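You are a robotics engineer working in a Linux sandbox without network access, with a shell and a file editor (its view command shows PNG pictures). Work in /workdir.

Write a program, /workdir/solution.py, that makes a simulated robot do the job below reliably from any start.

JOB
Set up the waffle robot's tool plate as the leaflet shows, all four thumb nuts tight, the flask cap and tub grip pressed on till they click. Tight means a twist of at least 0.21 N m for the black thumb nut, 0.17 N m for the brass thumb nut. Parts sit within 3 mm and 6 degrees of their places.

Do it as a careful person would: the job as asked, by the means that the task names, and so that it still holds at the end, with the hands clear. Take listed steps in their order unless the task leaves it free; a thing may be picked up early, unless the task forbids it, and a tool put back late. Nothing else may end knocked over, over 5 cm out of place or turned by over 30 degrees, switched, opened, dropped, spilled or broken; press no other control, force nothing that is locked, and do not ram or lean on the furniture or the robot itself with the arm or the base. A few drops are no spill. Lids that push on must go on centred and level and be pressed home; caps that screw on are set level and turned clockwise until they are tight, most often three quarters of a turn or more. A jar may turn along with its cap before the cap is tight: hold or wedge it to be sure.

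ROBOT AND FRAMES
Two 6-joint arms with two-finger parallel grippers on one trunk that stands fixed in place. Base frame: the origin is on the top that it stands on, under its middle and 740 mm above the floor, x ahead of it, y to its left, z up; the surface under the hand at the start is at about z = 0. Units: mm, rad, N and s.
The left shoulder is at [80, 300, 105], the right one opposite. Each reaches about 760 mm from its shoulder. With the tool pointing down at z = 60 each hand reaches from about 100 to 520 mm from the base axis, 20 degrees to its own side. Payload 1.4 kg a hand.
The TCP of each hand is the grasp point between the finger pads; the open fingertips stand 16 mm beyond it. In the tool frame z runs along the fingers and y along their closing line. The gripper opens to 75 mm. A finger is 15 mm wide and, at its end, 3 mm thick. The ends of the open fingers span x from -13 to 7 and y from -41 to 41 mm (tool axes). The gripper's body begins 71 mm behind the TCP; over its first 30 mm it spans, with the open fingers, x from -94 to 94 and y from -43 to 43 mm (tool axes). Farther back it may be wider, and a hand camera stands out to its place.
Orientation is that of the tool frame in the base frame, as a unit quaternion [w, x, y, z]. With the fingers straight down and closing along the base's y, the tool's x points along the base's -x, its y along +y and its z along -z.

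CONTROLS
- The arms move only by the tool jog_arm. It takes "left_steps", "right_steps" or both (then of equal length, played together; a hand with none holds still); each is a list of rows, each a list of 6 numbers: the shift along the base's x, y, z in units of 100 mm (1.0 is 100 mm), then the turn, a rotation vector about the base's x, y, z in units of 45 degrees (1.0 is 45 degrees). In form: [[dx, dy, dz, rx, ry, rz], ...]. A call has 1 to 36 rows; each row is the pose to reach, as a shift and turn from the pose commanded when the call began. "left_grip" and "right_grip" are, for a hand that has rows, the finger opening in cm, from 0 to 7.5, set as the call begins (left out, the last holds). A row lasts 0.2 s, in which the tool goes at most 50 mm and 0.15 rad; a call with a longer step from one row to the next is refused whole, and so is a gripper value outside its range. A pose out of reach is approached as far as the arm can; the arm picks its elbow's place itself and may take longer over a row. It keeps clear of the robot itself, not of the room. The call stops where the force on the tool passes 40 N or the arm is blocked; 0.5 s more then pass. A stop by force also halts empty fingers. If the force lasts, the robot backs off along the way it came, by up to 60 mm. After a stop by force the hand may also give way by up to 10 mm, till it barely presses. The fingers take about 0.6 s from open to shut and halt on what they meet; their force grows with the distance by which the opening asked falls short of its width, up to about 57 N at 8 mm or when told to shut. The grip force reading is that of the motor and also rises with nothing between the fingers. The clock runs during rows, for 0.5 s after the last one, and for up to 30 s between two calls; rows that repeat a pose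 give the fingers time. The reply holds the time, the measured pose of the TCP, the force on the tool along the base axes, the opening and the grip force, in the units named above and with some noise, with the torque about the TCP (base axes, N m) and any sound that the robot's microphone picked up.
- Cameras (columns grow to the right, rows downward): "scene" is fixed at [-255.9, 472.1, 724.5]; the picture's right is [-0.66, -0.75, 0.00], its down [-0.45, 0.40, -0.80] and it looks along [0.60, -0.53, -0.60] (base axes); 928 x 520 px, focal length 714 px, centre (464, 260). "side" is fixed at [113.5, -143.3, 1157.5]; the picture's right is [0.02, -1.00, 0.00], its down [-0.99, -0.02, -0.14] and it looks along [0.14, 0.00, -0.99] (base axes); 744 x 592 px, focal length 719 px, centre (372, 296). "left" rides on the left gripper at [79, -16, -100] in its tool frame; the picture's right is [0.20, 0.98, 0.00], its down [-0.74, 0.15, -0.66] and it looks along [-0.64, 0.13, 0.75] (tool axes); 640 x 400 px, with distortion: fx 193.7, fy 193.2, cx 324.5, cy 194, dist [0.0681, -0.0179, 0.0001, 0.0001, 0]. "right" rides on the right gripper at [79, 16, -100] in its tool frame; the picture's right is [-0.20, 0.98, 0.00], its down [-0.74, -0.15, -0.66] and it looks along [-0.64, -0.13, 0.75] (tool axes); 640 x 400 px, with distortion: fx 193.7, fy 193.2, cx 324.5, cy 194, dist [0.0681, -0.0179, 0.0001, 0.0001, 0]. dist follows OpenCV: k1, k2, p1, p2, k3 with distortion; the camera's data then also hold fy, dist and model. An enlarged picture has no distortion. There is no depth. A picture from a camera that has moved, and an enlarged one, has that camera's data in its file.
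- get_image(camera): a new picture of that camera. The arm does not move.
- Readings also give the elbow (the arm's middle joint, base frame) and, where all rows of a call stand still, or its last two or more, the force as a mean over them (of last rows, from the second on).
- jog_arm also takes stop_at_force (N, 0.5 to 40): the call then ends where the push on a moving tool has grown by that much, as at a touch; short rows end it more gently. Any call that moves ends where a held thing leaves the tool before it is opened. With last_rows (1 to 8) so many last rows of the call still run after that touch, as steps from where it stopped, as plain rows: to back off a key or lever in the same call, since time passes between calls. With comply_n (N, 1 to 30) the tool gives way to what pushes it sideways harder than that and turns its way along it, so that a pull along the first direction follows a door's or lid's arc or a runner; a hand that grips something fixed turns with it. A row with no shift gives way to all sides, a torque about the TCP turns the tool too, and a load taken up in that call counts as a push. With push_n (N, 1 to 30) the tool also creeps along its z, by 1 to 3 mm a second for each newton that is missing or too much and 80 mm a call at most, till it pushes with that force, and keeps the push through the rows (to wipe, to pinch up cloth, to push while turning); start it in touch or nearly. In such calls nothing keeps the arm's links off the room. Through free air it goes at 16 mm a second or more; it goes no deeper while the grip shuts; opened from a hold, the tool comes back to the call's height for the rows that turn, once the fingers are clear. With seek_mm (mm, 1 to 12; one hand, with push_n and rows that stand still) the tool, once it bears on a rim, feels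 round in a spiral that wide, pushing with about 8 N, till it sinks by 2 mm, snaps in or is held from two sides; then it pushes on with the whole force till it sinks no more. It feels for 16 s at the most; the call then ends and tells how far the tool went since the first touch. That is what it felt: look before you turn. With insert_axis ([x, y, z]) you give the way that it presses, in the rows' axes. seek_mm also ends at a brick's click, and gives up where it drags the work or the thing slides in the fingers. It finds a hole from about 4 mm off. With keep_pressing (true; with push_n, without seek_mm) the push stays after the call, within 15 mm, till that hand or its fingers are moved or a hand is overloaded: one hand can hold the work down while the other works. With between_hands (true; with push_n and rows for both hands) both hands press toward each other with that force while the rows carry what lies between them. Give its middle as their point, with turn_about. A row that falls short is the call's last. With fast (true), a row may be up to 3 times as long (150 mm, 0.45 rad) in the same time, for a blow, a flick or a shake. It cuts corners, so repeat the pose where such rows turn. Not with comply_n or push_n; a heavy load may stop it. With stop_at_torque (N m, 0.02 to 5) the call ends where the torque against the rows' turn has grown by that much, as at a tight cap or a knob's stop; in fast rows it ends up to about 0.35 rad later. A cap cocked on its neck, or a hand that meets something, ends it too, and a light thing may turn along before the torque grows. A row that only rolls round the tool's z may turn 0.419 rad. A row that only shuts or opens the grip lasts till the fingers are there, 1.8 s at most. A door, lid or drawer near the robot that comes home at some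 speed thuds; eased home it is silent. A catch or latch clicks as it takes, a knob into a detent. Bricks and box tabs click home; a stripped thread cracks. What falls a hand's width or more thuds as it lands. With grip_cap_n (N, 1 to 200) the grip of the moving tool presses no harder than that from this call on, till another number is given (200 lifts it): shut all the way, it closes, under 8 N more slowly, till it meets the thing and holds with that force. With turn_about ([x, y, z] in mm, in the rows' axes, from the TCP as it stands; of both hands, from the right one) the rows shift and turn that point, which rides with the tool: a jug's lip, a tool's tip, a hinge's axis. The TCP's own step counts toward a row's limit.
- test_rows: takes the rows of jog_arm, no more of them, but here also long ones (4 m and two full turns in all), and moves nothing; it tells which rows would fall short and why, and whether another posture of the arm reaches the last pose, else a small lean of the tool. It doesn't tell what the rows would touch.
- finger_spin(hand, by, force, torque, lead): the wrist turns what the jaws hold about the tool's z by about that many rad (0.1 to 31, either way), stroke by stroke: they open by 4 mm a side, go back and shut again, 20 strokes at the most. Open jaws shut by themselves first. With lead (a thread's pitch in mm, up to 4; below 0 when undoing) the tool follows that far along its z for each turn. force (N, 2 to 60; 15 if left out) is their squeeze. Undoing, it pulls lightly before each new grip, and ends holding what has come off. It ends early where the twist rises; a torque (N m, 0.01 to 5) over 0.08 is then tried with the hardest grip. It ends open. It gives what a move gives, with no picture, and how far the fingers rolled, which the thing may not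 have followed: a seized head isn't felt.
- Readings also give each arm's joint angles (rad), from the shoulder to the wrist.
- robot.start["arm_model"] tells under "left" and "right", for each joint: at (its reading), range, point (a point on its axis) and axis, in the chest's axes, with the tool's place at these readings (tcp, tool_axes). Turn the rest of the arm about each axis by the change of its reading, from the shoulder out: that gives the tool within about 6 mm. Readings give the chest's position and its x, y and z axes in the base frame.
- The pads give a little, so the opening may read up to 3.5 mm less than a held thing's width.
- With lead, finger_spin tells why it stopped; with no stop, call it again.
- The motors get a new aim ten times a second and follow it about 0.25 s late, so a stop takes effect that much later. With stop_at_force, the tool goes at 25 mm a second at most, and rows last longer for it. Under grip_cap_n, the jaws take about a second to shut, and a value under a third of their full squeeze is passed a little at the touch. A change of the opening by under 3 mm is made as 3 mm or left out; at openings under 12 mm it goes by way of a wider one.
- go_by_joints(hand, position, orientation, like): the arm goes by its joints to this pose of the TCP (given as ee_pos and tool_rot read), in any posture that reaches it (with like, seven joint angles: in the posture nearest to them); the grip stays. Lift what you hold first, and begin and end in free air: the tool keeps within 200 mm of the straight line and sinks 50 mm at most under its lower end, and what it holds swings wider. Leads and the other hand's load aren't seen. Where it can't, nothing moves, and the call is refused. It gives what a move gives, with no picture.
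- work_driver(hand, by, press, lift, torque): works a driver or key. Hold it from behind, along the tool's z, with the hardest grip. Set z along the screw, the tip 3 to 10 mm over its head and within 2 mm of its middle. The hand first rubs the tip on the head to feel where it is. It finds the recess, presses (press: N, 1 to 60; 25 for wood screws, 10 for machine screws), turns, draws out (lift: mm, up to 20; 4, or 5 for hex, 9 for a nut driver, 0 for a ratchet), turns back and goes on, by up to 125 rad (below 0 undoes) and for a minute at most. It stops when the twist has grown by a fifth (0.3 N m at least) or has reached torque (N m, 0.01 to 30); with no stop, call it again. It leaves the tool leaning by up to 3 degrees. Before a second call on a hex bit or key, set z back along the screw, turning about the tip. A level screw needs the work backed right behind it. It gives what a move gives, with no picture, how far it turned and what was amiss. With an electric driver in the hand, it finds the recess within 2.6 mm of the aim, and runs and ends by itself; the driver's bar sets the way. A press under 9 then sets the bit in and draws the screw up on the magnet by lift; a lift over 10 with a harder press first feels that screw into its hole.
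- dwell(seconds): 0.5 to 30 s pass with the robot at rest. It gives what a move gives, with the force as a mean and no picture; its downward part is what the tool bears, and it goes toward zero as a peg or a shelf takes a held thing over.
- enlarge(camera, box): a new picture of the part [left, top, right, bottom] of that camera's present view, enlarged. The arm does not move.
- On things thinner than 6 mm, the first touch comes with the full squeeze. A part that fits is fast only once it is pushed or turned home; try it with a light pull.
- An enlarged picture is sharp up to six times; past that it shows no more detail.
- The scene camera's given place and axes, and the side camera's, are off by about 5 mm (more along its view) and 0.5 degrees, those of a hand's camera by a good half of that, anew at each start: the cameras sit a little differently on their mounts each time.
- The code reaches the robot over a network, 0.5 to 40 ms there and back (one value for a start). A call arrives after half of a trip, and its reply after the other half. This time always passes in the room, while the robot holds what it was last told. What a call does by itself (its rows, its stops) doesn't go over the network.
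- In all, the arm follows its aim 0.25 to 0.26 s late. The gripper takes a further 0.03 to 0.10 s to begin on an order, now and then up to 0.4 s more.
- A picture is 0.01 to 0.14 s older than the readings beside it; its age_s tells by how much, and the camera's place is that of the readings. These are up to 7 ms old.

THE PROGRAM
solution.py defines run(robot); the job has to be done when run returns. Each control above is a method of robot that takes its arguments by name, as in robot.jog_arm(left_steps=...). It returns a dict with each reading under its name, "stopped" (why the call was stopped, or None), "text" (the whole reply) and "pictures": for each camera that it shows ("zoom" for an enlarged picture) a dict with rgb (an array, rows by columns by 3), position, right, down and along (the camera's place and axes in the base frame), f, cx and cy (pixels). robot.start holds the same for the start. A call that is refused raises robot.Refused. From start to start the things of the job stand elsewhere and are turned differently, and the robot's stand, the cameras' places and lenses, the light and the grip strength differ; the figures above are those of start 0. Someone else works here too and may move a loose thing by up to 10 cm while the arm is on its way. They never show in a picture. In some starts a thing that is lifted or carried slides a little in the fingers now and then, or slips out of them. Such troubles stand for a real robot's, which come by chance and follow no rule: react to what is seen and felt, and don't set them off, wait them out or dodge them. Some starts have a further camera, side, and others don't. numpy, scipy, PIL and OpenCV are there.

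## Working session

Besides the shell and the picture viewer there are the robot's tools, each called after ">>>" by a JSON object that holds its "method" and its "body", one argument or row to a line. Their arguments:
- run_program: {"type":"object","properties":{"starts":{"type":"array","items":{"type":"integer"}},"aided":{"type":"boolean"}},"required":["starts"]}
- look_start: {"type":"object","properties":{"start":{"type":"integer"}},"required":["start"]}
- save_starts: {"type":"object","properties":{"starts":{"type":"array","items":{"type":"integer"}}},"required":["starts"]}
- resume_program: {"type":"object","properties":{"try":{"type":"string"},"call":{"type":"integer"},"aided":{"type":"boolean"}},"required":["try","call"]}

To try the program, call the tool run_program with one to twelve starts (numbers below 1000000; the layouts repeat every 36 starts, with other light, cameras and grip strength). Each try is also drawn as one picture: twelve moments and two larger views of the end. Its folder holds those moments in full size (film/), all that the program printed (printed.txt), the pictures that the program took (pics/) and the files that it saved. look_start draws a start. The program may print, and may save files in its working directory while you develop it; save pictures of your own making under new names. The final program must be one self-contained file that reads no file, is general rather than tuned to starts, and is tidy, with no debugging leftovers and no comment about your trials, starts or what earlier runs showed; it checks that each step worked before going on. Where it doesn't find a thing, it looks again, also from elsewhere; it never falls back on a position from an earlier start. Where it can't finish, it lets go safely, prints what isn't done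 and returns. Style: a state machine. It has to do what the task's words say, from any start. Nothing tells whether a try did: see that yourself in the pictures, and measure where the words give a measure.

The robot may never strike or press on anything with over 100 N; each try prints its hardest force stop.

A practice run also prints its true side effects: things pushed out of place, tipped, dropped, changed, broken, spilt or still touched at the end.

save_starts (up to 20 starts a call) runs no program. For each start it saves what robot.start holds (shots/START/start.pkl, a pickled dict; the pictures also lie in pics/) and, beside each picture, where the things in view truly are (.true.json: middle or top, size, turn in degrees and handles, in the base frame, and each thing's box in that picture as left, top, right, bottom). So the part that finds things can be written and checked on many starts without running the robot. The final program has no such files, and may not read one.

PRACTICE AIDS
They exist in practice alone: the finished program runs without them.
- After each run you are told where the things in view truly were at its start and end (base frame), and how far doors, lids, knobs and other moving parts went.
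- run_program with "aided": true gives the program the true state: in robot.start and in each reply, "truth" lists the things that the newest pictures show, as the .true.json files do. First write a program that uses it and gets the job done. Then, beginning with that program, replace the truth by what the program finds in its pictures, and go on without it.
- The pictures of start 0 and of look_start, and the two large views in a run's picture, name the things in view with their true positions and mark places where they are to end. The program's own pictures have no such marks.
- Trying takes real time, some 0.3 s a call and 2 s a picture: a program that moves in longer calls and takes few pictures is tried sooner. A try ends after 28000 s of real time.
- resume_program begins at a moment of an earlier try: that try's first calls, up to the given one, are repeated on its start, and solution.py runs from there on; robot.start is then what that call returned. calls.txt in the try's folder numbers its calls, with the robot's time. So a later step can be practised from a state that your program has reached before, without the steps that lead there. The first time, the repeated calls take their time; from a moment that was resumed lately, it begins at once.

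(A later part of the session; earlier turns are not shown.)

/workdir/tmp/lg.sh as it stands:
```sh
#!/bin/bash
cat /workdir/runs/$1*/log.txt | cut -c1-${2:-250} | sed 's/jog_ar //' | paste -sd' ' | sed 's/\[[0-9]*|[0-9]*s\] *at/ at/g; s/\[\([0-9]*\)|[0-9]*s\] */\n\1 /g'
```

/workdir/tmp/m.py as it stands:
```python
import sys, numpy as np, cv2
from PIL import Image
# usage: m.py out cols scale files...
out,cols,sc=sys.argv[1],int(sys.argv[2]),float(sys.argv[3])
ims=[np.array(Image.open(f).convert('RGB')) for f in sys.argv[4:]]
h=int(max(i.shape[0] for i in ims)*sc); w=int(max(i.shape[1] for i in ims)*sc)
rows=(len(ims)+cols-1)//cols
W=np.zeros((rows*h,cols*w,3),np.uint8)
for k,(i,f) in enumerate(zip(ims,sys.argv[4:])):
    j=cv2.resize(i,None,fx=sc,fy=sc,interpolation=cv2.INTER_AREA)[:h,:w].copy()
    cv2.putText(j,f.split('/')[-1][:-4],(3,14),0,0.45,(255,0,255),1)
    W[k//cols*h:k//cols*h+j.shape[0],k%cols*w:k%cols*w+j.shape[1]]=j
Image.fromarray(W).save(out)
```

```bash
cd /workdir; tmp/lg.sh 025_start6 210 | awk '/CHOOSE tub grip/{f=1} f' | cut -c1-260 | head -120
```

```text
152 CHOOSE tub grip try 0 missing [] 
152 APPROACH grip right w32 tilt 50 skew -20 at [617 -193 11] -> [189 -148 0] 
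153 r 24 [314.5 -302.7 -13.6]  -> [616.1 -208.8 104.6] F [10 -1 2] M [-0.03 0.10 -0.05] gap 25.8 0.0   t197  at [-0.4 -0.3 0.4] 
154 r 1 [0.0 0.0 0.0] {'right_grip': 6.35} -> [616.4 -208.6 103.5] F [-2 1 -2] M [-0.06 0.01 0.00] gap 63.8 0.0   t198 
155 view 39 right clamp 0.98 grip 0.95 
156 r 4 [3.1 -2.7 -47.7]  -> [619.7 -210.5 58.0] F [10 -1 2] M [0.03 0.10 -0.01] gap 63.8 0.1   t200  at [0.9 0.2 0.5] 
157 view 40 right grip 0.95 
158 r 2 [-1.3 0.1 -23.6]  -> [618.4 -209.7 37.0] F [-4 0 0] M [0.05 0.05 -0.01] gap 63.8 0.1   t201  at [-0.2 1.0 -0.5] 
159 view 41 right grip 0.91 
159 GRASP  
160 r 1 [-0.6 -0.2 -6.2]  -> [617.7 -210.9 30.9] F [-0 1 2] M [0.00 0.03 -0.06] gap 63.8 0.0   t202  at [-0.4 -0.7 -0.1] 
161 r 1 [-0.4 1.0 1.2]  -> [619.2 -209.6 32.8] F [-9 -0 -0] M [0.00 -0.02 0.00] gap 63.8 0.1   t203  at [1.1 0.6 1.8] 
162 r 1 [0.6 -0.2 1.8]  -> [618.0 -210.0 31.2] F [10 -0 0] M [-0.01 0.01 0.05] gap 63.8 0.1   t203  at [-0.1 0.1 0.2] 
163 r 1 [-0.4 0.4 -6.7]  -> [618.1 -210.3 27.5] F [-4 -0 1] M [-0.07 0.04 -0.01] gap 63.8 0.1   t204  at [-0.0 -0.2 0.5] 
164 r 1 [0.0 0.0 0.0] {'grip_cap_n': 200.0, 'right_grip': 0.0} -> [619.1 -209.7 27.4] F [-0 1 1] M [0.01 -0.02 0.00] gap 31.4 50.6   t206 
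165 r 2 [0.6 0.3 11.5]  -> [618.1 -209.5 35.6] F [10 -1 0] M [-0.06 0.09 -0.06] gap 31.4 50.0   t207  at [-0.9 0.2 0.2] 
166 view 42 right grip 0.95 
166 held err [432.3 -45.9 19.0][9.4 -104.8 99.6] slide [-1.7 1.8 2.2][-3.0 2.3 -2.3] 
166 CARRY  
167 r 30 [-419.0 58.5 2.4]  -> [200.0 -150.8 40.3] F [-4 0 -0] M [-0.02 -0.04 0.00] gap 31.6 50.2   t213  at [1.7 0.6 0.5] 
168 view 43 right plate 0.88 grip 0.97 
168 held err [2.9 0.4 12.1][0.5 -1.8 -0.0] slide [-2.3 2.5 2.6][-4.6 2.1 -3.3] 
168 SET_DOWN  
169 r 2 [-2.1 -0.2 -8.3]  -> [197.9 -150.9 32.2] F [-1 -1 1] M [0.01 0.03 0.02] gap 31.6 49.8   t215  at [0.1 0.0 0.1] 
170 r 3 [0.0 0.2 -4.4]  -> [196.6 -149.3 30.9] F [-1 -2 5] M [0.01 0.00 0.00] gap 31.4 49.5   t216  at [-1.2 1.6 3.4] 
170 RELEASE [-1.4 2.0 3.0][0.7 0.6 -0.3] 
171 r 1 [0.0 0.0 0.0] {'right_grip': 3.7} -> [196.6 -149.0 31.3] F [0 0 1] M [0.00 0.01 0.00] gap 36.4 0.1   t217 
172 r 4 [-0.9 1.4 33.2]  -> [197.4 -149.1 59.9] F [-0 -1 -3] M [0.01 -0.03 0.00] gap 36.4 0.1   t219  at [0.5 0.1 0.4] 
173 view 44 right plate 0.93 grip 0.80 
173 CHOOSE tub grip try 1 missing [] 
173 APPROACH grip right w32 tilt 9 skew 0 at [187 -146 -0] -> final 
174 r 30 [-6.1 9.8 43.9]  -> [189.8 -139.8 104.5] F [2 0 3] M [-0.06 0.08 -0.03] gap 36.4 0.1   t226  at [-0.4 -0.2 0.3] 
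175 r 1 [0.0 0.0 0.0] {'right_grip': 4.6} -> [189.5 -140.0 104.4] F [2 1 1] M [0.00 0.07 -0.05] gap 45.4 0.1   t227 
176 view 45 right plate 0.91 grip 0.91 
177 r 4 [0.6 5.9 -49.2]  -> [191.8 -133.9 55.7] F [-1 -0 2] M [-0.07 0.03 -0.04] gap 45.4 0.0   t228  at [0.3 0.4 -0.4] 
178 view 46 right grip 1.00 plate 0.91 
179 r 2 [0.5 -0.3 -20.4]  -> [191.3 -134.3 35.2] F [-1 -1 2] M [-0.04 0.01 0.00] gap 45.4 0.0   t229  at [-0.4 -0.5 -0.0] 
180 view 47 right grip 1.00 
180 GRASP  
181 r 1 [-0.6 1.0 -6.0]  -> [191.5 -133.2 29.5] F [0 -1 2] M [-0.02 0.02 0.00] gap 45.4 0.1   t230  at [0.0 0.5 0.3] 
182 r 1 [0.3 -0.4 -4.2]  -> [191.5 -134.4 24.9] F [-3 -2 -1] M [0.03 0.01 -0.04] gap 45.4 0.0   t231  at [0.1 -0.8 -0.3] 
183 r 1 [0.0 0.0 0.0] {'grip_cap_n': 200.0, 'right_grip': 0.0} -> [191.1 -133.7 24.9] F [-1 -2 -0] M [0.03 -0.01 0.02] gap 31.4 49.9   t232 
184 r 2 [-0.3 -0.5 9.2]  -> [191.1 -133.2 33.1] F [2 -0 -2] M [0.01 -0.04 0.00] gap 31.4 50.0   t233  at [-0.1 0.7 0.2] 
185 view 48 right plate 0.94 grip 0.98 
185 held err [-199.5 -140.3 -43.1][-0.0 -1.5 120.5] slide [-0.7 -0.0 -0.6][-0.1 -0.4 -0.0] 
185 CARRY  
186 r 24 [197.5 137.7 63.5]  -> [387.1 3.6 96.0] F [6 4 2] M [0.02 0.04 0.00] gap 31.4 50.3   t238  at [0.3 -2.6 0.5] 
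187 view 49 right tub 0.78 skewer 0.88 plate 0.97 grip 0.99 
187 held err [-2.9 -3.3 18.5][-0.6 0.9 0.2] slide [-0.6 0.0 -0.8][-0.1 -0.1 -0.0] 
187 ALIGN  
188 r 1 [2.1 3.9 -6.4]  -> [390.3 7.4 89.6] F [-4 -4 -3] M [0.05 0.00 -0.01] gap 31.4 50.0   t240  at [0.6 0.5 0.0] 
189 view 50 right tub 0.83 skewer 0.89 plate 0.95 grip 1.00 
189 held err [1.2 -0.9 11.3][-0.1 0.1 -0.3] slide [-0.5 0.0 -0.9][-0.1 -0.0 0.0] 
190 r 1 [-1.6 1.6 1.0]  -> [389.9 9.2 92.1] F [-4 -4 -2] M [0.00 -0.01 -0.03] gap 31.4 49.8   t241  at [0.8 0.8 1.6] 
191 view 51 right tub 0.86 skewer 0.88 plate 0.99 grip 0.99 
191 held err [1.8 0.8 14.6][0.3 -0.3 -0.0] slide [-0.4 0.0 -0.9][-0.1 -0.0 -0.0] 
192 r 1 [-1.4 -0.3 -1.8]  -> [388.0 8.6 89.4] F [-5 -5 -2] M [0.03 -0.02 0.06] gap 31.4 50.5   t242  at [-0.1 0.2 -0.0] 
193 view 52 right tub 0.86 skewer 0.92 plate 0.96 grip 1.00 
193 held err [-0.8 -0.7 10.5][-0.1 0.2 0.0] slide [-0.4 0.0 -1.0][-0.1 0.0 0.0] 
193 INSERT [-0.8 -0.7 10.5][-0.1 0.2 0.0] 
194 r 3 [1.3 0.8 -8.0]  -> [388.7 9.4 81.4] F [4 3 2] M [0.00 0.03 -0.01] gap 31.4 50.0   t243  at [-0.3 -0.2 0.0] 
194 PRESS [-0.3 -0.2 2.3][-0.1 0.2 0.0] 
195 r 2 [0.2 -0.1 -3.0]  -> [389.0 8.7 79.1] F [6 6 4] M [-0.06 0.06 0.02] gap 31.4 49.7   t244  at [0.0 -0.9 0.7] 
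196 r 2 [-0.2 0.3 -3.1]  -> [388.4 9.4 78.3] F [6 4 8] M [-0.09 0.07 0.02] gap 31.4 49.7   t245  at [-0.6 -0.2 3.0] 
197 r 4 [-0.1 -0.0 -5.3]  -> [388.7 8.6 76.5] F [3 2 11] M [-0.37 0.14 0.02] gap 31.4 50.2  heard: snap t246  at [-0.3 -1.1 4.2] 
198 r 4 [-0.3 0.3 -3.1]  -> [388.1 8.8 75.7] F [-0 -1 13] M [-0.40 0.28 0.05] gap 31.4 49.6   t248  at [-0.9 -0.9 6.5] 
199 r 5 [-0.1 0.2 -3.0]  -> [388.0 8.9 75.1] F [3 2 18] M [-0.57 0.32 -0.01] gap 31.4 50.1   t249  at [-1.0 -0.9 8.9] 
200 r 7 [-0.0 0.1 -3.0]  -> [387.8 8.9 74.3] F [2 1 22] M [-0.71 0.36 -0.03] gap 31.4 49.7   t251  at [-1.2 -0.9 11.2] 
200 ALIGN  
201 r 3 [-0.0 -1.7 28.1]  -> [389.8 8.9 89.5] F [-7 -5 -4] M [0.05 -0.09 0.00] gap 31.4 50.0   t252  at [0.8 -0.2 -1.3] 
202 view 53 right tub 0.71 skewer 0.96 plate 0.93 grip 0.88 
202 held err [-1.1 -0.1 1.1][2.4 0.9 0.7] slide [-0.4 0.0 -1.0][-0.1 0.1 -0.0] 
203 r 2 [1.2 0.3 10.5]  -> [390.0 9.5 100.5] F [-5 -4 -4] M [0.06 -0.02 0.02] gap 31.4 49.7   t253  at [-0.6 0.1 0.3] 
204 view 54 right tub 0.68 skewer 0.88 grip 0.89 
204 held err [-1.5 0.2 1.6][2.4 1.1 1.2] slide [-0.3 0.0 -1.0][-0.1 0.2 -0.0] 
205 r 2 [0.8 0.4 10.4]  -> [391.8 10.1 110.4] F [-7 -7 -4] M [0.06 -0.04 0.05] gap 31.4 49.8   t254  at [0.9 0.2 -0.4] 
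206 view 55 right tub 0.91 skewer 0.89 grip 0.90 
206 held err [0.5 -0.0 0.1][0.3 -0.5 -0.1] slide [-0.3 0.1 -1.1][-0.1 0.2 -0.0] 
206 INSERT [0.5 -0.0 0.1][0.3 -0.5 -0.1] 
207 r 1 [-1.1 0.9 2.2]  -> [391.6 10.2 112.8] F [-7 -6 -4] M [0.01 -0.06 -0.02] gap 31.4 50.0   t255  at [0.4 -0.2 0.1] 
207 PRESS [0.2 0.0 2.1][0.3 0.1 -0.1] 
208 r 2 [1.5 -0.0 -3.0]  -> [391.4 9.8 108.1] F [2 2 -1] M [-0.01 0.01 -0.02] gap 31.4 50.1   t256  at [0.1 -0.6 -1.7] 
209 r 1 [-0.0 0.1 -1.2]  -> [391.0 10.2 106.9] F [7 7 1] M [0.00 -0.02 0.00] gap 31.4 50.2   t257  at [-0.4 -0.2 0.1] 
210 r 2 [0.0 -0.2 -3.0]  -> [391.1 9.9 103.7] F [5 6 1] M [0.02 0.01 0.02] gap 31.4 50.7   t258  at [-0.3 -0.6 -0.1] 
211 r 2 [-0.3 0.3 -3.0]  -> [390.5 10.1 100.3] F [6 6 1] M [0.02 0.03 0.04] gap 31.4 50.3   t259  at [-0.9 -0.4 -0.5] 
212 r 2 [-0.1 0.1 -3.0]  -> [390.4 10.3 97.4] F [-1 -2 -3] M [0.03 -0.03 0.01] gap 31.4 49.7   t260  at [-1.1 -0.3 -0.4] 
213 r 2 [0.1 -0.1 -3.0]  -> [391.3 10.3 96.3] F [-4 -3 -3] M [0.01 -0.04 0.01] gap 31.4 49.9   t261  at [-0.2 -0.4 1.5] 
213 ALIGN  
214 r 4 [-0.0 -1.8 26.1]  -> [396.6 13.9 120.8] F [6 6 1] M [0.14 -0.17 0.01] gap 31.4 49.7   t262  at [5.1 4.0 -1.7] 
215 view 56 right tub 0.85 skewer 0.89 grip 0.89 
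215 held err [0.5 -0.0 0.1][0.4 -0.6 -0.1] slide [-0.3 0.1 -1.1][-0.1 0.3 -0.0] 
215 INSERT [0.5 -0.0 0.1][0.4 -0.6 -0.1] 
216 r 1 [-0.8 1.8 1.5]  -> [396.0 14.7 121.5] F [3 3 -0] M [0.19 -0.22 0.04] gap 31.4 50.4   t263  at [-0.1 0.2 -0.9] 
216 PRESS [0.3 0.6 0.9][0.4 -0.7 0.0] 
217 r 2 [0.1 -0.6 -4.1]  -> [390.7 8.5 116.9] F [5 6 1] M [0.02 0.01 -0.02] gap 31.4 50.1   t264  at [-5.2 -5.8 -1.5] 
218 r 4 [-0.2 0.3 -2.9]  -> [390.4 8.6 115.0] F [-7 -7 -5] M [0.02 -0.06 -0.01] gap 31.4 50.2   t266  at [-5.6 -5.7 -0.4] 
219 r 5 [0.9 1.0 -3.0]  -> [391.5 9.4 111.6] F [-8 -7 -4] M [0.05 -0.05 0.00] gap 31.4 49.7   t267  at [-4.5 -5.0 -0.9] 
220 r 4 [-0.0 0.2 -3.0]  -> [391.2 9.7 109.2] F [-6 -7 -4] M [0.03 -0.05 0.03] gap 31.4 50.3   t269  at [-4.8 -4.7 -0.3] 
221 r 4 [0.2 -0.1 -3.0]  -> [391.4 10.5 106.6] F [-6 -7 -3] M [0.04 -0.07 0.02] gap 31.4 49.7   t270  at [-4.7 -4.0 0.1] 
222 r 4 [0.3 -0.1 -3.0]  -> [392.4 10.1 103.3] F [-8 -8 -4] M [0.04 -0.06 0.00] gap 31.4 50.1   t271  at [-3.7 -4.5 -0.3] 
222 ALIGN  
223 r 4 [-1.2 -1.8 28.8]  -> [396.1 12.7 124.2] F [-5 -5 -4] M [0.19 -0.24 0.00] gap 31.4 50.2  right hand out of reach, approached as far as the arm can: row 4 (row 4: joint 4 at its end (1 i  at [0.1 -1.1 -8.2] 
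224 view 57 right tub 0.89 skewer 0.95 grip 0.98 
224 held err [0.5 -0.0 0.1][0.1 -0.5 -0.0] slide [-0.3 0.1 -1.1][-0.1 0.3 -0.1] 
224 INSERT [0.5 -0.0 0.1][0.1 -0.5 -0.0] 
225 r 1 [-1.7 -0.7 0.9]  -> [393.7 10.8 123.2] F [-2 -2 -5] M [0.17 -0.27 0.03] gap 31.4 49.7   t274  at [-1.3 -1.9 -2.8] 
225 PRESS [-2.0 -2.1 -0.7][-0.1 0.0 -0.1] 
226 r 3 [2.4 1.9 -5.2]  -> [396.2 12.7 120.7] F [-6 -7 -5] M [0.15 -0.23 -0.02] gap 31.4 49.6   t275  at [0.6 -0.2 0.4] 
227 r 2 [-0.0 0.5 -1.0]  -> [394.9 12.2 117.8] F [3 4 -0] M [0.11 -0.15 0.00] gap 31.4 49.9   t276  at [-0.8 -0.8 0.6] 
228 r 2 [0.4 0.6 -2.7]  -> [392.9 9.9 114.9] F [-2 -2 -3] M [0.01 -0.09 -0.02] gap 31.4 49.7   t277  at [-2.8 -3.2 0.7] 
229 r 3 [0.3 0.6 -2.8]  -> [392.3 9.8 114.1] F [-6 -6 -4] M [0.02 -0.05 0.01] gap 31.4 50.2   t278  at [-3.4 -3.4 3.0] 
230 r 4 [0.5 0.4 -2.8]  -> [391.2 9.8 108.1] F [7 6 2] M [-0.05 0.02 0.01] gap 31.4 49.6   t279  at [-4.5 -3.4 -0.1] 
231 r 4 [0.8 0.0 -2.9]  -> [392.5 9.4 106.2] F [2 2 0] M [-0.02 -0.02 -0.03] gap 31.4 50.7   t280  at [-3.2 -3.9 1.2] 
231 ALIGN  
232 r 4 [-6.1 -6.4 25.0]  -> [393.4 10.2 122.9] F [5 6 0] M [0.19 -0.26 0.04] gap 31.4 50.0  right hand out of reach, approached as far as the arm can: row 4 (row 4: joint 4 at its end (1 is a  at [-2.1 -2.1 -12.4] 
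233 view 58 right tub 0.93 skewer 0.96 grip 1.00 
233 held err [0.6 -0.0 -0.1][0.3 -0.5 -0.0] slide [-0.3 0.1 -1.1][-0.1 0.3 -0.1] 
233 INSERT [0.6 -0.0 -0.1][0.3 -0.5 -0.0] 
234 r 1 [-1.8 -2.1 0.3]  -> [387.0 4.4 122.9] F [-3 -3 -4] M [0.17 -0.13 0.02] gap 31.4 50.5   t283  at [-6.5 -5.6 -2.4] 
234 PRESS [-6.1 -6.2 -0.1][-0.5 0.4 -0.1] 
```

View /workdir/runs/025_start6/film.png

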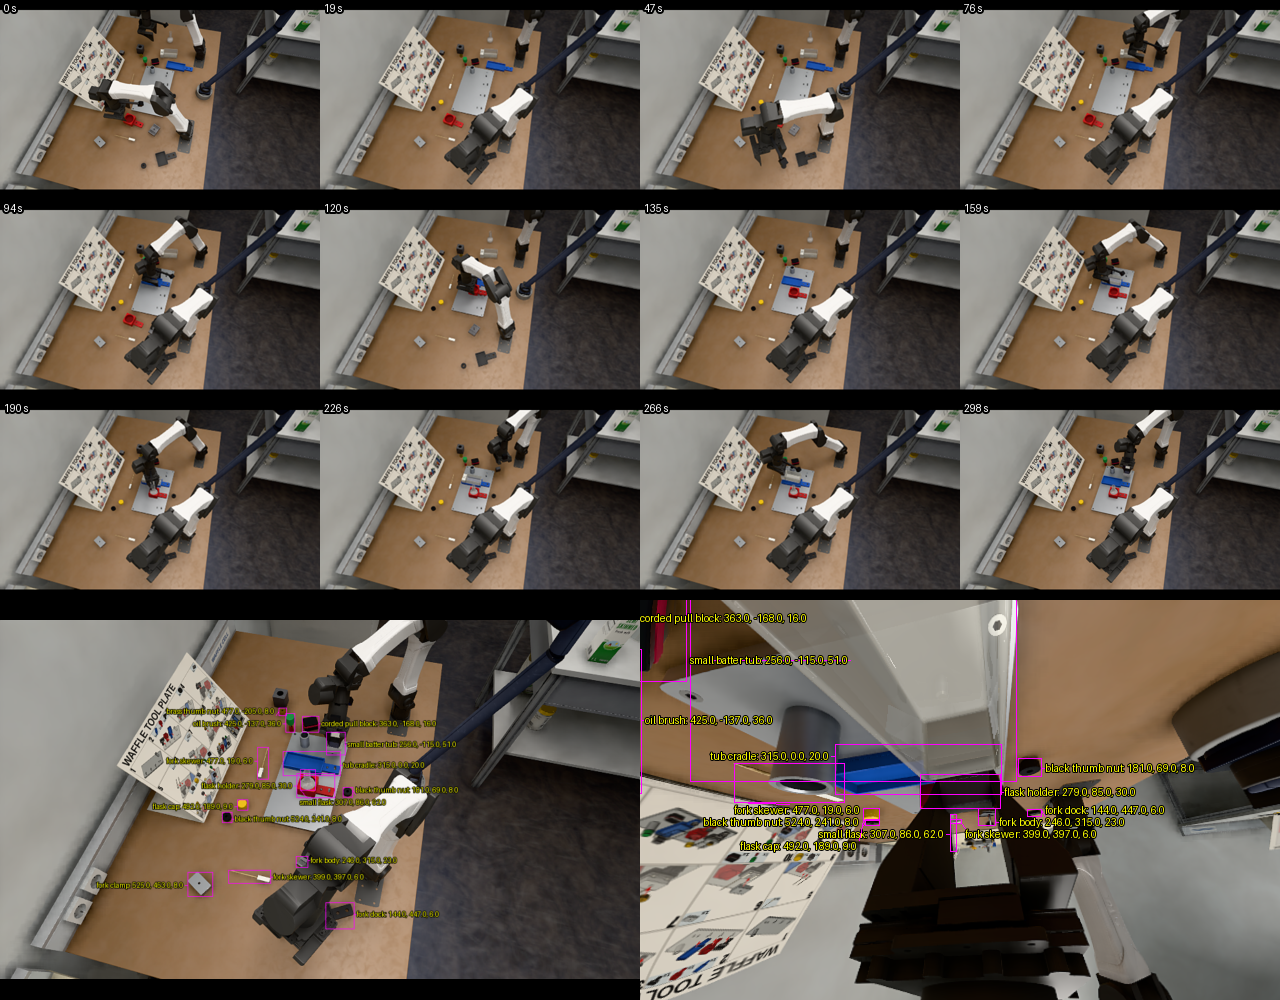

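```bash
cd /workdir; grep -h -o "heard: [a-z ,;]*" runs/*/log.txt | sed 's/ t$//' | sort | uniq -c; for s in 0 3 5; do echo == $s; tmp/lg.sh 025_start$s 210 | awk '/heard: snap/{print;exit} /[A-Z]{4}|heard|!!|gated/{print}' | grep -v -E "GRASP|CARRY|ALIGN|SET_DOWN" | cut -c1-170 | head -64; done
```

```text
      2 heard: pop
      1 heard: pop 
      4 heard: snap
      1 heard: thud
== 0
0 SURVEY  
51 CHOOSE tub cradle try 0 missing [] 
51 APPROACH cradle right w58 tilt 0 skew 0 at [242 -410 -0] -> [336 -461 0] 
67 RELEASE [-0.2 0.3 0.1][-0.1 -0.1 -0.2] 
70 CHOOSE tub cradle try 1 missing [] 
70 APPROACH cradle right w30 tilt 0 skew 0 at [336 -461 0] -> final 
86 INSERT [-0.0 0.0 22.9][0.1 -0.1 -0.0] 
90 RELEASE [0.8 -0.7 -0.1][-0.0 -0.4 0.0] 
93 CHECK [0.3 0.4 -0.1] 0.4 
93 CHOOSE flask holder try 0 missing [] 
93 APPROACH holder left w30 tilt 9 skew 0 at [148 -80 0] -> final 
110 INSERT [0.3 -0.6 21.9][0.1 0.1 -0.3] 
114 RELEASE [-1.1 -0.5 -0.8][-0.1 -0.1 -0.1] 
117 CHECK [0.2 0.2 -0.0] 0.2 
117 CHOOSE batter tub try 0 missing [] 
117 APPROACH tub right w50 tilt 0 skew 0 at [210 -542 0] -> final 
134 INSERT [0.1 -1.0 13.0][-0.1 -0.1 -0.2] 
137 INSERT [-0.3 -1.0 14.4][-0.1 -0.2 -0.2] 
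142 INSERT [1.1 -0.1 14.0][-0.1 -0.1 -0.2] 
145 INSERT [0.7 -0.4 14.2][-0.0 -0.3 -0.1] 
147 RELEASE [-0.6 -0.3 0.0][-0.1 -0.1 0.1] 
150 CHECK [-5.9 1.8 0.7] 0.4 
150 CHOOSE batter tub try 1 missing [] 
150 APPROACH tub right w50 tilt 0 skew 0 at [341 -201 17] -> final 
166 INSERT [-0.4 -0.5 12.8][0.1 -0.1 -0.1] 
169 INSERT [0.1 -0.1 14.9][0.1 -0.0 -0.2] 
171 RELEASE [0.2 -0.4 0.3][0.0 -0.1 -0.0] 
174 CHECK [-0.3 0.2 0.6] 0.2 
174 CHOOSE flask try 0 missing [] 
174 APPROACH flask right w21 tilt 29 skew 0 at [543 -543 -0] -> final 
189 gated cradle 0.94 38/30 
191 INSERT [0.6 0.6 34.4][0.2 0.0 -0.1] 
197 RELEASE [-0.4 -0.7 -0.3][-0.1 0.0 -0.1] 
200 gated holder 0.98 31/30 
200 CHECK [0.2 0.7 0.2] 1.2 
200 CHOOSE tub grip try 0 missing [] 
200 APPROACH grip right w32 tilt 0 skew 0 at [448 -347 11] -> [169 -103 11] 
218 RELEASE [0.4 -0.4 0.6][-0.2 0.1 0.0] 
221 CHOOSE tub grip try 1 missing [] 
221 APPROACH grip left w32 tilt 49 skew 0 at [170 -103 11] -> [375 -24 12] 
225 gated cradle 0.94 40/30 
239 RELEASE [0.1 -0.2 0.5][-0.1 -0.1 0.0] 
242 CHOOSE tub grip try 2 missing [] 
242 APPROACH grip right w32 tilt 0 skew 0 at [374 -25 12] -> final 
259 INSERT [0.1 0.3 13.6][0.2 0.0 -0.0] 
260 PRESS [0.3 0.3 -0.2][0.1 -0.1 -0.2] 
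262 r 3 [0.1 -0.3 -3.0]  -> [391.9 -199.7 70.3] F [6 2 17] M [-0.18 0.42 0.00] gap 31.2 56.7  heard: snap t328  at [-0.1 0.7 3.5] 
== 3
0 SURVEY  
59 CHOOSE tub cradle try 0 missing [] 
59 APPROACH cradle right w58 tilt 0 skew 0 at [327 -374 -0] -> final 
64 SEARCH  
77 CHOOSE tub cradle try 1 missing [] 
77 APPROACH cradle right w58 tilt 0 skew 0 at [298 -386 -0] -> final 
95 INSERT [-0.0 -0.2 24.0][0.1 -0.1 0.0] 
99 RELEASE [0.1 -0.1 -0.8][-0.2 0.2 0.1] 
102 CHECK [0.2 0.5 -0.5] 0.7 
102 CHOOSE flask holder try 0 missing [] 
102 APPROACH holder left w58 tilt 0 skew 0 at [383 90 -0] -> final 
119 INSERT [-0.1 0.0 22.6][0.2 -0.0 -0.0] 
123 RELEASE [0.3 1.1 -1.1][0.0 -0.0 -0.0] 
126 CHECK [-0.3 0.1 -0.3] 0.1 
126 CHOOSE batter tub try 0 missing [] 
126 APPROACH tub right w50 tilt 0 skew 0 at [240 -463 0] -> final 
144 INSERT [-0.3 0.8 13.7][-0.0 0.4 0.1] 
146 RELEASE [0.3 0.3 0.1][-0.1 -0.2 0.2] 
149 CHECK [0.3 -1.4 0.8] 1.6 
149 CHOOSE flask try 0 missing [] 
149 APPROACH flask right w21 tilt -9 skew 0 at [451 -577 0] -> final 
167 INSERT [-0.1 -0.5 34.3][-0.1 -0.1 0.2] 
173 RELEASE [-0.1 -1.6 0.1][-0.4 -0.2 0.1] 
176 CHECK [-0.1 -0.6 0.8] 0.1 
176 CHOOSE tub grip try 0 missing [] 
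176 APPROACH grip right w32 tilt 0 skew 0 at [495 -312 11] -> [320 98 11] 
193 RELEASE [0.7 -0.4 1.2][-0.1 -0.1 0.1] 
196 CHOOSE tub grip try 1 missing [] 
196 APPROACH grip left w32 tilt 50 skew 0 at [321 98 11] -> [375 -24 12] 
213 RELEASE [-0.3 0.2 -0.0][0.1 0.1 0.2] 
216 CHOOSE tub grip try 2 missing [] 
216 APPROACH grip right w32 tilt 0 skew 0 at [374 -24 12] -> final 
234 INSERT [-0.0 -1.0 10.8][-0.0 0.1 0.1] 
235 PRESS [-0.4 0.8 4.1][0.0 -0.0 -0.2] 
238 r 3 [-0.1 0.1 -3.2]  -> [393.3 -205.7 75.6] F [0 0 8] M [0.23 -0.24 -0.03] gap 31.1 57.7  heard: snap t343  at [-0.6 0.1 3.6] 
== 5
0 SURVEY  
53 CHOOSE tub cradle try 0 missing [] 
53 APPROACH cradle right w58 tilt 0 skew 0 at [234 -397 -0] -> final 
69 INSERT [0.7 0.2 24.3][-0.2 -0.2 -0.1] 
73 RELEASE [-0.5 -0.4 -0.3][-0.1 -0.0 -0.3] 
76 CHECK [-0.3 -0.2 -0.5] 0.5 
76 CHOOSE flask holder try 0 missing [] 
76 APPROACH holder left w30 tilt 0 skew 0 at [443 87 -0] -> final 
93 INSERT [0.3 0.7 25.0][0.1 -0.0 0.2] 
97 RELEASE [0.2 0.2 -0.0][-0.0 -0.0 0.1] 
100 CHECK [0.2 -0.2 -0.2] 0.2 
100 CHOOSE batter tub try 0 missing [] 
100 APPROACH tub right w50 tilt 0 skew 0 at [196 -512 0] -> final 
118 INSERT [-0.1 0.8 13.7][0.2 0.2 0.1] 
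120 RELEASE [-0.2 -0.2 0.0][0.1 -0.0 -0.1] 
123 CHECK [-0.6 -0.7 1.2] 0.6 
123 CHOOSE flask try 0 missing [] 
123 APPROACH flask right w21 tilt 39 skew 0 at [592 -467 0] -> final 
140 INSERT [-1.0 0.2 32.7][0.2 0.0 0.1] 
146 RELEASE [0.2 -0.1 0.3][0.0 -0.4 -0.1] 
149 CHECK [0.5 -0.3 0.9] 0.5 
149 CHOOSE tub grip try 0 missing [] 
149 APPROACH grip right w32 tilt 0 skew 0 at [437 -50 12] -> [327 -14 23] 
167 RELEASE [0.0 -0.7 0.3][-0.0 0.3 -0.2] 
170 CHOOSE tub grip try 1 missing [] 
170 APPROACH grip left w32 tilt 50 skew 0 at [327 -15 23] -> [375 -24 12] 
183 gated plate 0.92 32/30 
187 RELEASE [0.1 0.1 0.2][-0.2 -0.2 0.2] 
190 CHOOSE tub grip try 2 missing [] 
190 APPROACH grip right w32 tilt 0 skew 0 at [375 -24 12] -> final 
207 INSERT [-0.7 0.4 10.3][0.1 0.2 0.1] 
208 PRESS [-0.8 -0.9 0.9][-0.1 0.2 -0.3] 
209 r 2 [-0.4 0.6 -4.8]  -> [390.1 -203.2 71.8] F [7 2 9] M [-0.01 0.40 -0.15] gap 31.2 56.4  heard: snap t276  at [-1.1 0.6 1.0] 
```

```bash
cd /workdir; tmp/lg.sh 025_start0 170 | awk '$1>=122 && $1<=172' | grep -v -E "^[0-9]+ (GRASP|CARRY|ALIGN)" | sed 's/-> \[[^]]*\]//; s/gap.*t[0-9]* //' | cut -c1-170; ls runs/025_start0/*.jpg | wc -l
```

```text
122 r 4 [-0.6 1.4 -52.8]   F [1 -1 2] M [0.03 0.08 -0.03] [-0.6 1.4 0.8] 
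123 view 30 right tub 0.75 
124 r 3 [-0.2 -2.1 -28.0]   F [-0 -0 1] M [0.03 -0.01 -0.02] [0.8 -0.4 -0.5] 
125 view 31 right tub 0.82 
126 r 1 [-0.8 1.1 -5.4]   F [2 -2 1] M [0.00 0.03 0.02] [-0.6 0.2 -0.7] 
127 r 1 [0.8 0.4 -3.8]   F [-0 0 1] M [0.05 0.03 0.01] [0.4 0.1 0.2] 
128 r 1 [0.0 0.0 0.0] {'grip_cap_n': 200.0, 'right_grip': 0.0}  F [-1 0 0] M [0.00 -0.02 0.01] 
129 r 2 [-0.1 0.5 9.8]   F [0 -0 -2] M [-0.02 0.03 -0.01] [-0.3 0.7 -0.5] 
130 view 32 right tub 0.70 
130 held err [-132.5 -339.6 -8.2][0.3 -0.2 70.2] slide [0.1 -0.1 -0.3][-0.2 -0.3 -0.5] 
131 r 23 [169.3 298.0 27.1]   F [0 0 0] M [0.01 -0.01 0.01] [1.9 0.8 0.9] 
132 view 33 right plate 0.97 grip 0.81 body 0.91 cap 0.92 pull 0.96 holder 1.00 cradle 0.74 tub 0.82 
132 held err [2.7 0.7 25.1][0.5 -0.1 0.4] slide [0.2 -0.1 -0.3][-0.4 -0.2 -0.4] 
133 r 2 [-2.2 -1.8 -10.3]   F [-3 -2 -3] M [0.04 -0.06 0.06] [-0.8 -0.3 -0.9] 
134 view 34 right plate 0.97 pull 0.79 grip 0.89 cap 0.95 cradle 0.77 holder 0.99 body 0.91 tub 0.80 
134 held err [0.1 -1.0 13.0][-0.1 -0.1 -0.2] slide [0.3 -0.0 -0.3][-0.4 -0.2 -0.4] 
134 INSERT [0.1 -1.0 13.0][-0.1 -0.1 -0.2] 
135 r 3 [-0.3 1.1 -6.9]   F [-2 -1 8] M [-0.21 -0.12 0.01] [-1.2 -1.4 4.3] 
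136 r 1 [-0.7 -0.2 8.1]   F [-4 -2 -1] M [-0.03 -0.05 0.00] [-0.8 -0.6 0.5] 
137 view 35 right plate 0.97 pull 0.85 grip 0.88 cap 0.97 cradle 0.67 holder 0.98 body 0.92 tub 0.81 
137 held err [-0.3 -1.0 14.4][-0.1 -0.2 -0.2] slide [0.3 0.0 -0.4][-0.4 -0.1 -0.4] 
137 INSERT [-0.3 -1.0 14.4][-0.1 -0.2 -0.2] 
138 r 3 [0.6 0.8 -8.9]   F [5 1 13] M [-0.23 0.03 -0.01] [-0.3 -0.9 4.4] 
139 r 1 [-0.5 0.2 8.3]   F [-4 -1 -3] M [-0.04 -0.05 0.05] [-0.4 -1.4 -0.4] 
140 view 36 right plate 0.97 pull 0.77 grip 0.87 cap 0.95 cradle 0.68 holder 0.99 body 0.93 tub 0.81 
140 held err [-0.9 -0.9 13.3][-0.1 0.1 -0.2] slide [0.4 0.0 -0.5][-0.4 -0.0 -0.4] 
141 r 1 [0.5 0.3 0.4]   F [-4 -1 -2] M [-0.08 -0.05 -0.01] [0.9 -0.6 -0.1] 
142 view 37 right plate 0.97 grip 0.89 pull 0.87 cap 0.96 cradle 0.96 holder 0.99 body 0.96 tub 0.83 
142 held err [1.1 -0.1 14.0][-0.1 -0.1 -0.2] slide [0.4 0.0 -0.5][-0.4 -0.0 -0.4] 
142 INSERT [1.1 -0.1 14.0][-0.1 -0.1 -0.2] 
143 r 3 [0.5 0.4 -8.4]   F [4 1 14] M [-0.07 -0.26 -0.05] [0.6 0.1 4.5] 
144 r 1 [-0.7 -1.0 8.4]   F [-3 -0 -1] M [-0.03 -0.12 -0.03] [0.3 0.1 0.4] 
145 view 38 right plate 0.97 grip 0.88 pull 0.85 cap 0.96 holder 0.99 body 0.95 cradle 0.71 tub 0.82 
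145 held err [0.7 -0.4 14.2][-0.0 -0.3 -0.1] slide [0.4 0.0 -0.5][-0.4 0.0 -0.4] 
145 INSERT [0.7 -0.4 14.2][-0.0 -0.3 -0.1] 
146 r 3 [-0.6 1.0 -8.7]   F [1 -1 1] M [-0.06 -0.01 -0.01] [-0.2 -0.2 -0.4] 
147 r 3 [0.1 0.0 -9.0]   F [6 0 9] M [0.06 -0.05 -0.04] [0.0 -0.1 2.1] 
147 RELEASE [-0.6 -0.3 0.0][-0.1 -0.1 0.1] 
148 r 1 [0.0 0.0 0.0] {'right_grip': 5.5}  F [-4 -2 -1] M [-0.05 -0.01 0.00] 
149 r 4 [-1.6 -0.9 30.7]   F [-1 -1 -3] M [-0.05 -0.05 -0.02] [-0.5 -0.3 0.9] 
150 view 39 right plate 0.96 cap 0.94 cradle 0.94 holder 0.99 pull 0.90 tub 0.83 
150 CHECK [-5.9 1.8 0.7] 0.4 
150 CHOOSE batter tub try 1 missing [] 
150 APPROACH tub right w50 tilt 0 skew 0 at [341 -201 17] -> final 
151 r 7 [-34.0 -0.8 48.1]   F [5 1 2] M [0.01 0.05 0.01] [-0.7 0.4 0.2] 
152 r 1 [0.0 0.0 0.0] {'right_grip': 6.4}  F [-1 -0 -2] M [0.03 0.05 0.05] 
153 view 40 right body 0.94 plate 0.88 pull 0.80 holder 0.98 cradle 0.86 grip 0.95 stand 1.00 cap 0.96 tub 0.81 
154 r 3 [-0.3 -0.3 -37.6]   F [2 0 2] M [0.01 0.06 0.01] [-0.5 -0.0 -0.4] 
155 view 41 right tub 0.76 plate 0.91 cradle 0.72 holder 0.99 pull 0.67 body 0.90 cap 0.98 
156 r 2 [0.2 0.7 -25.7]   F [0 0 3] M [0.01 0.06 -0.01] [0.2 0.4 -0.0] 
157 view 42 right tub 0.78 plate 0.92 cradle 0.80 pull 0.78 holder 0.99 body 0.96 
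158 r 1 [0.0 -0.2 -6.0]   F [-5 -1 -1] M [-0.07 -0.06 -0.05] [-0.0 -0.6 -0.3] 
159 r 1 [0.1 0.3 -3.9]   F [-5 -2 -0] M [-0.02 0.01 -0.05] [-0.0 0.2 -0.5] 
160 r 1 [0.0 0.0 0.0] {'grip_cap_n': 200.0, 'right_grip': 0.0}  F [-4 -1 -0] M [-0.02 0.03 0.00] 
161 r 2 [0.2 0.4 10.5]   F [0 0 -3] M [0.02 -0.02 0.04] [0.4 -0.3 0.5] 
162 view 43 right plate 0.91 holder 1.00 body 0.94 cradle 0.82 pull 0.83 grip 0.98 stand 1.00 cap 0.99 tub 0.72 
162 held err [0.4 0.9 8.8][-0.4 -0.2 -0.0] slide [0.1 0.2 -0.6][-0.2 -0.3 -0.3] 
163 r 2 [1.4 -1.3 12.4]   F [1 1 1] M [-0.02 0.00 -0.02] [0.7 0.2 -0.0] 
164 view 44 right plate 0.91 body 0.95 holder 1.00 cradle 0.88 grip 0.93 pull 0.96 stand 1.00 cap 0.97 tub 0.73 
164 held err [1.6 0.8 24.1][-0.2 -0.2 -0.0] slide [-0.0 0.1 -0.5][-0.1 -0.3 -0.3] 
165 r 2 [-1.5 -0.9 -10.1]   F [6 2 1] M [-0.06 -0.02 0.01] [-0.3 -0.6 -1.3] 
166 view 45 right plate 0.93 body 0.96 holder 1.00 cradle 0.81 pull 0.91 grip 0.91 stand 1.00 cap 0.97 tub 0.74 
166 held err [-0.4 -0.5 12.8][0.1 -0.1 -0.1] slide [-0.0 0.2 -0.4][-0.2 -0.3 -0.3] 
166 INSERT [-0.4 -0.5 12.8][0.1 -0.1 -0.1] 
167 r 2 [0.5 0.1 -6.2]   F [3 2 11] M [-0.22 -0.34 -0.04] [-0.5 0.0 4.6] 
168 r 1 [-0.7 0.3 8.4]   F [-4 -2 -2] M [-0.05 -0.01 -0.01] [-0.4 0.4 1.0] 
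169 view 46 right plate 0.93 body 0.94 holder 1.00 cradle 0.81 pull 0.90 grip 0.93 stand 1.00 cap 0.97 tub 0.72 
169 held err [0.1 -0.1 14.9][0.1 -0.0 -0.2] slide [-0.0 0.2 -0.4][-0.2 -0.3 -0.3] 
169 INSERT [0.1 -0.1 14.9][0.1 -0.0 -0.2] 
170 r 3 [0.3 0.1 -9.0]   F [0 -0 2] M [-0.02 0.02 -0.07] [0.5 0.0 0.5] 
171 r 4 [-0.0 0.7 -9.0]   F [4 0 7] M [-0.12 -0.40 0.04] [0.2 -0.5 2.3] 
171 RELEASE [0.2 -0.4 0.3][0.0 -0.1 -0.0] 
172 r 1 [0.0 0.0 0.0] {'right_grip': 5.5}  F [-1 -1 3] M [-0.03 0.06 0.06] 
97
```

```bash
cd /workdir; python3 tmp/m.py tmp/o.png 2 1.5 runs/025_start0/v036.jpg runs/025_start0/v037.jpg runs/025_start0/v038.jpg runs/025_start0/v039.jpg
```

```text
(no output)
```

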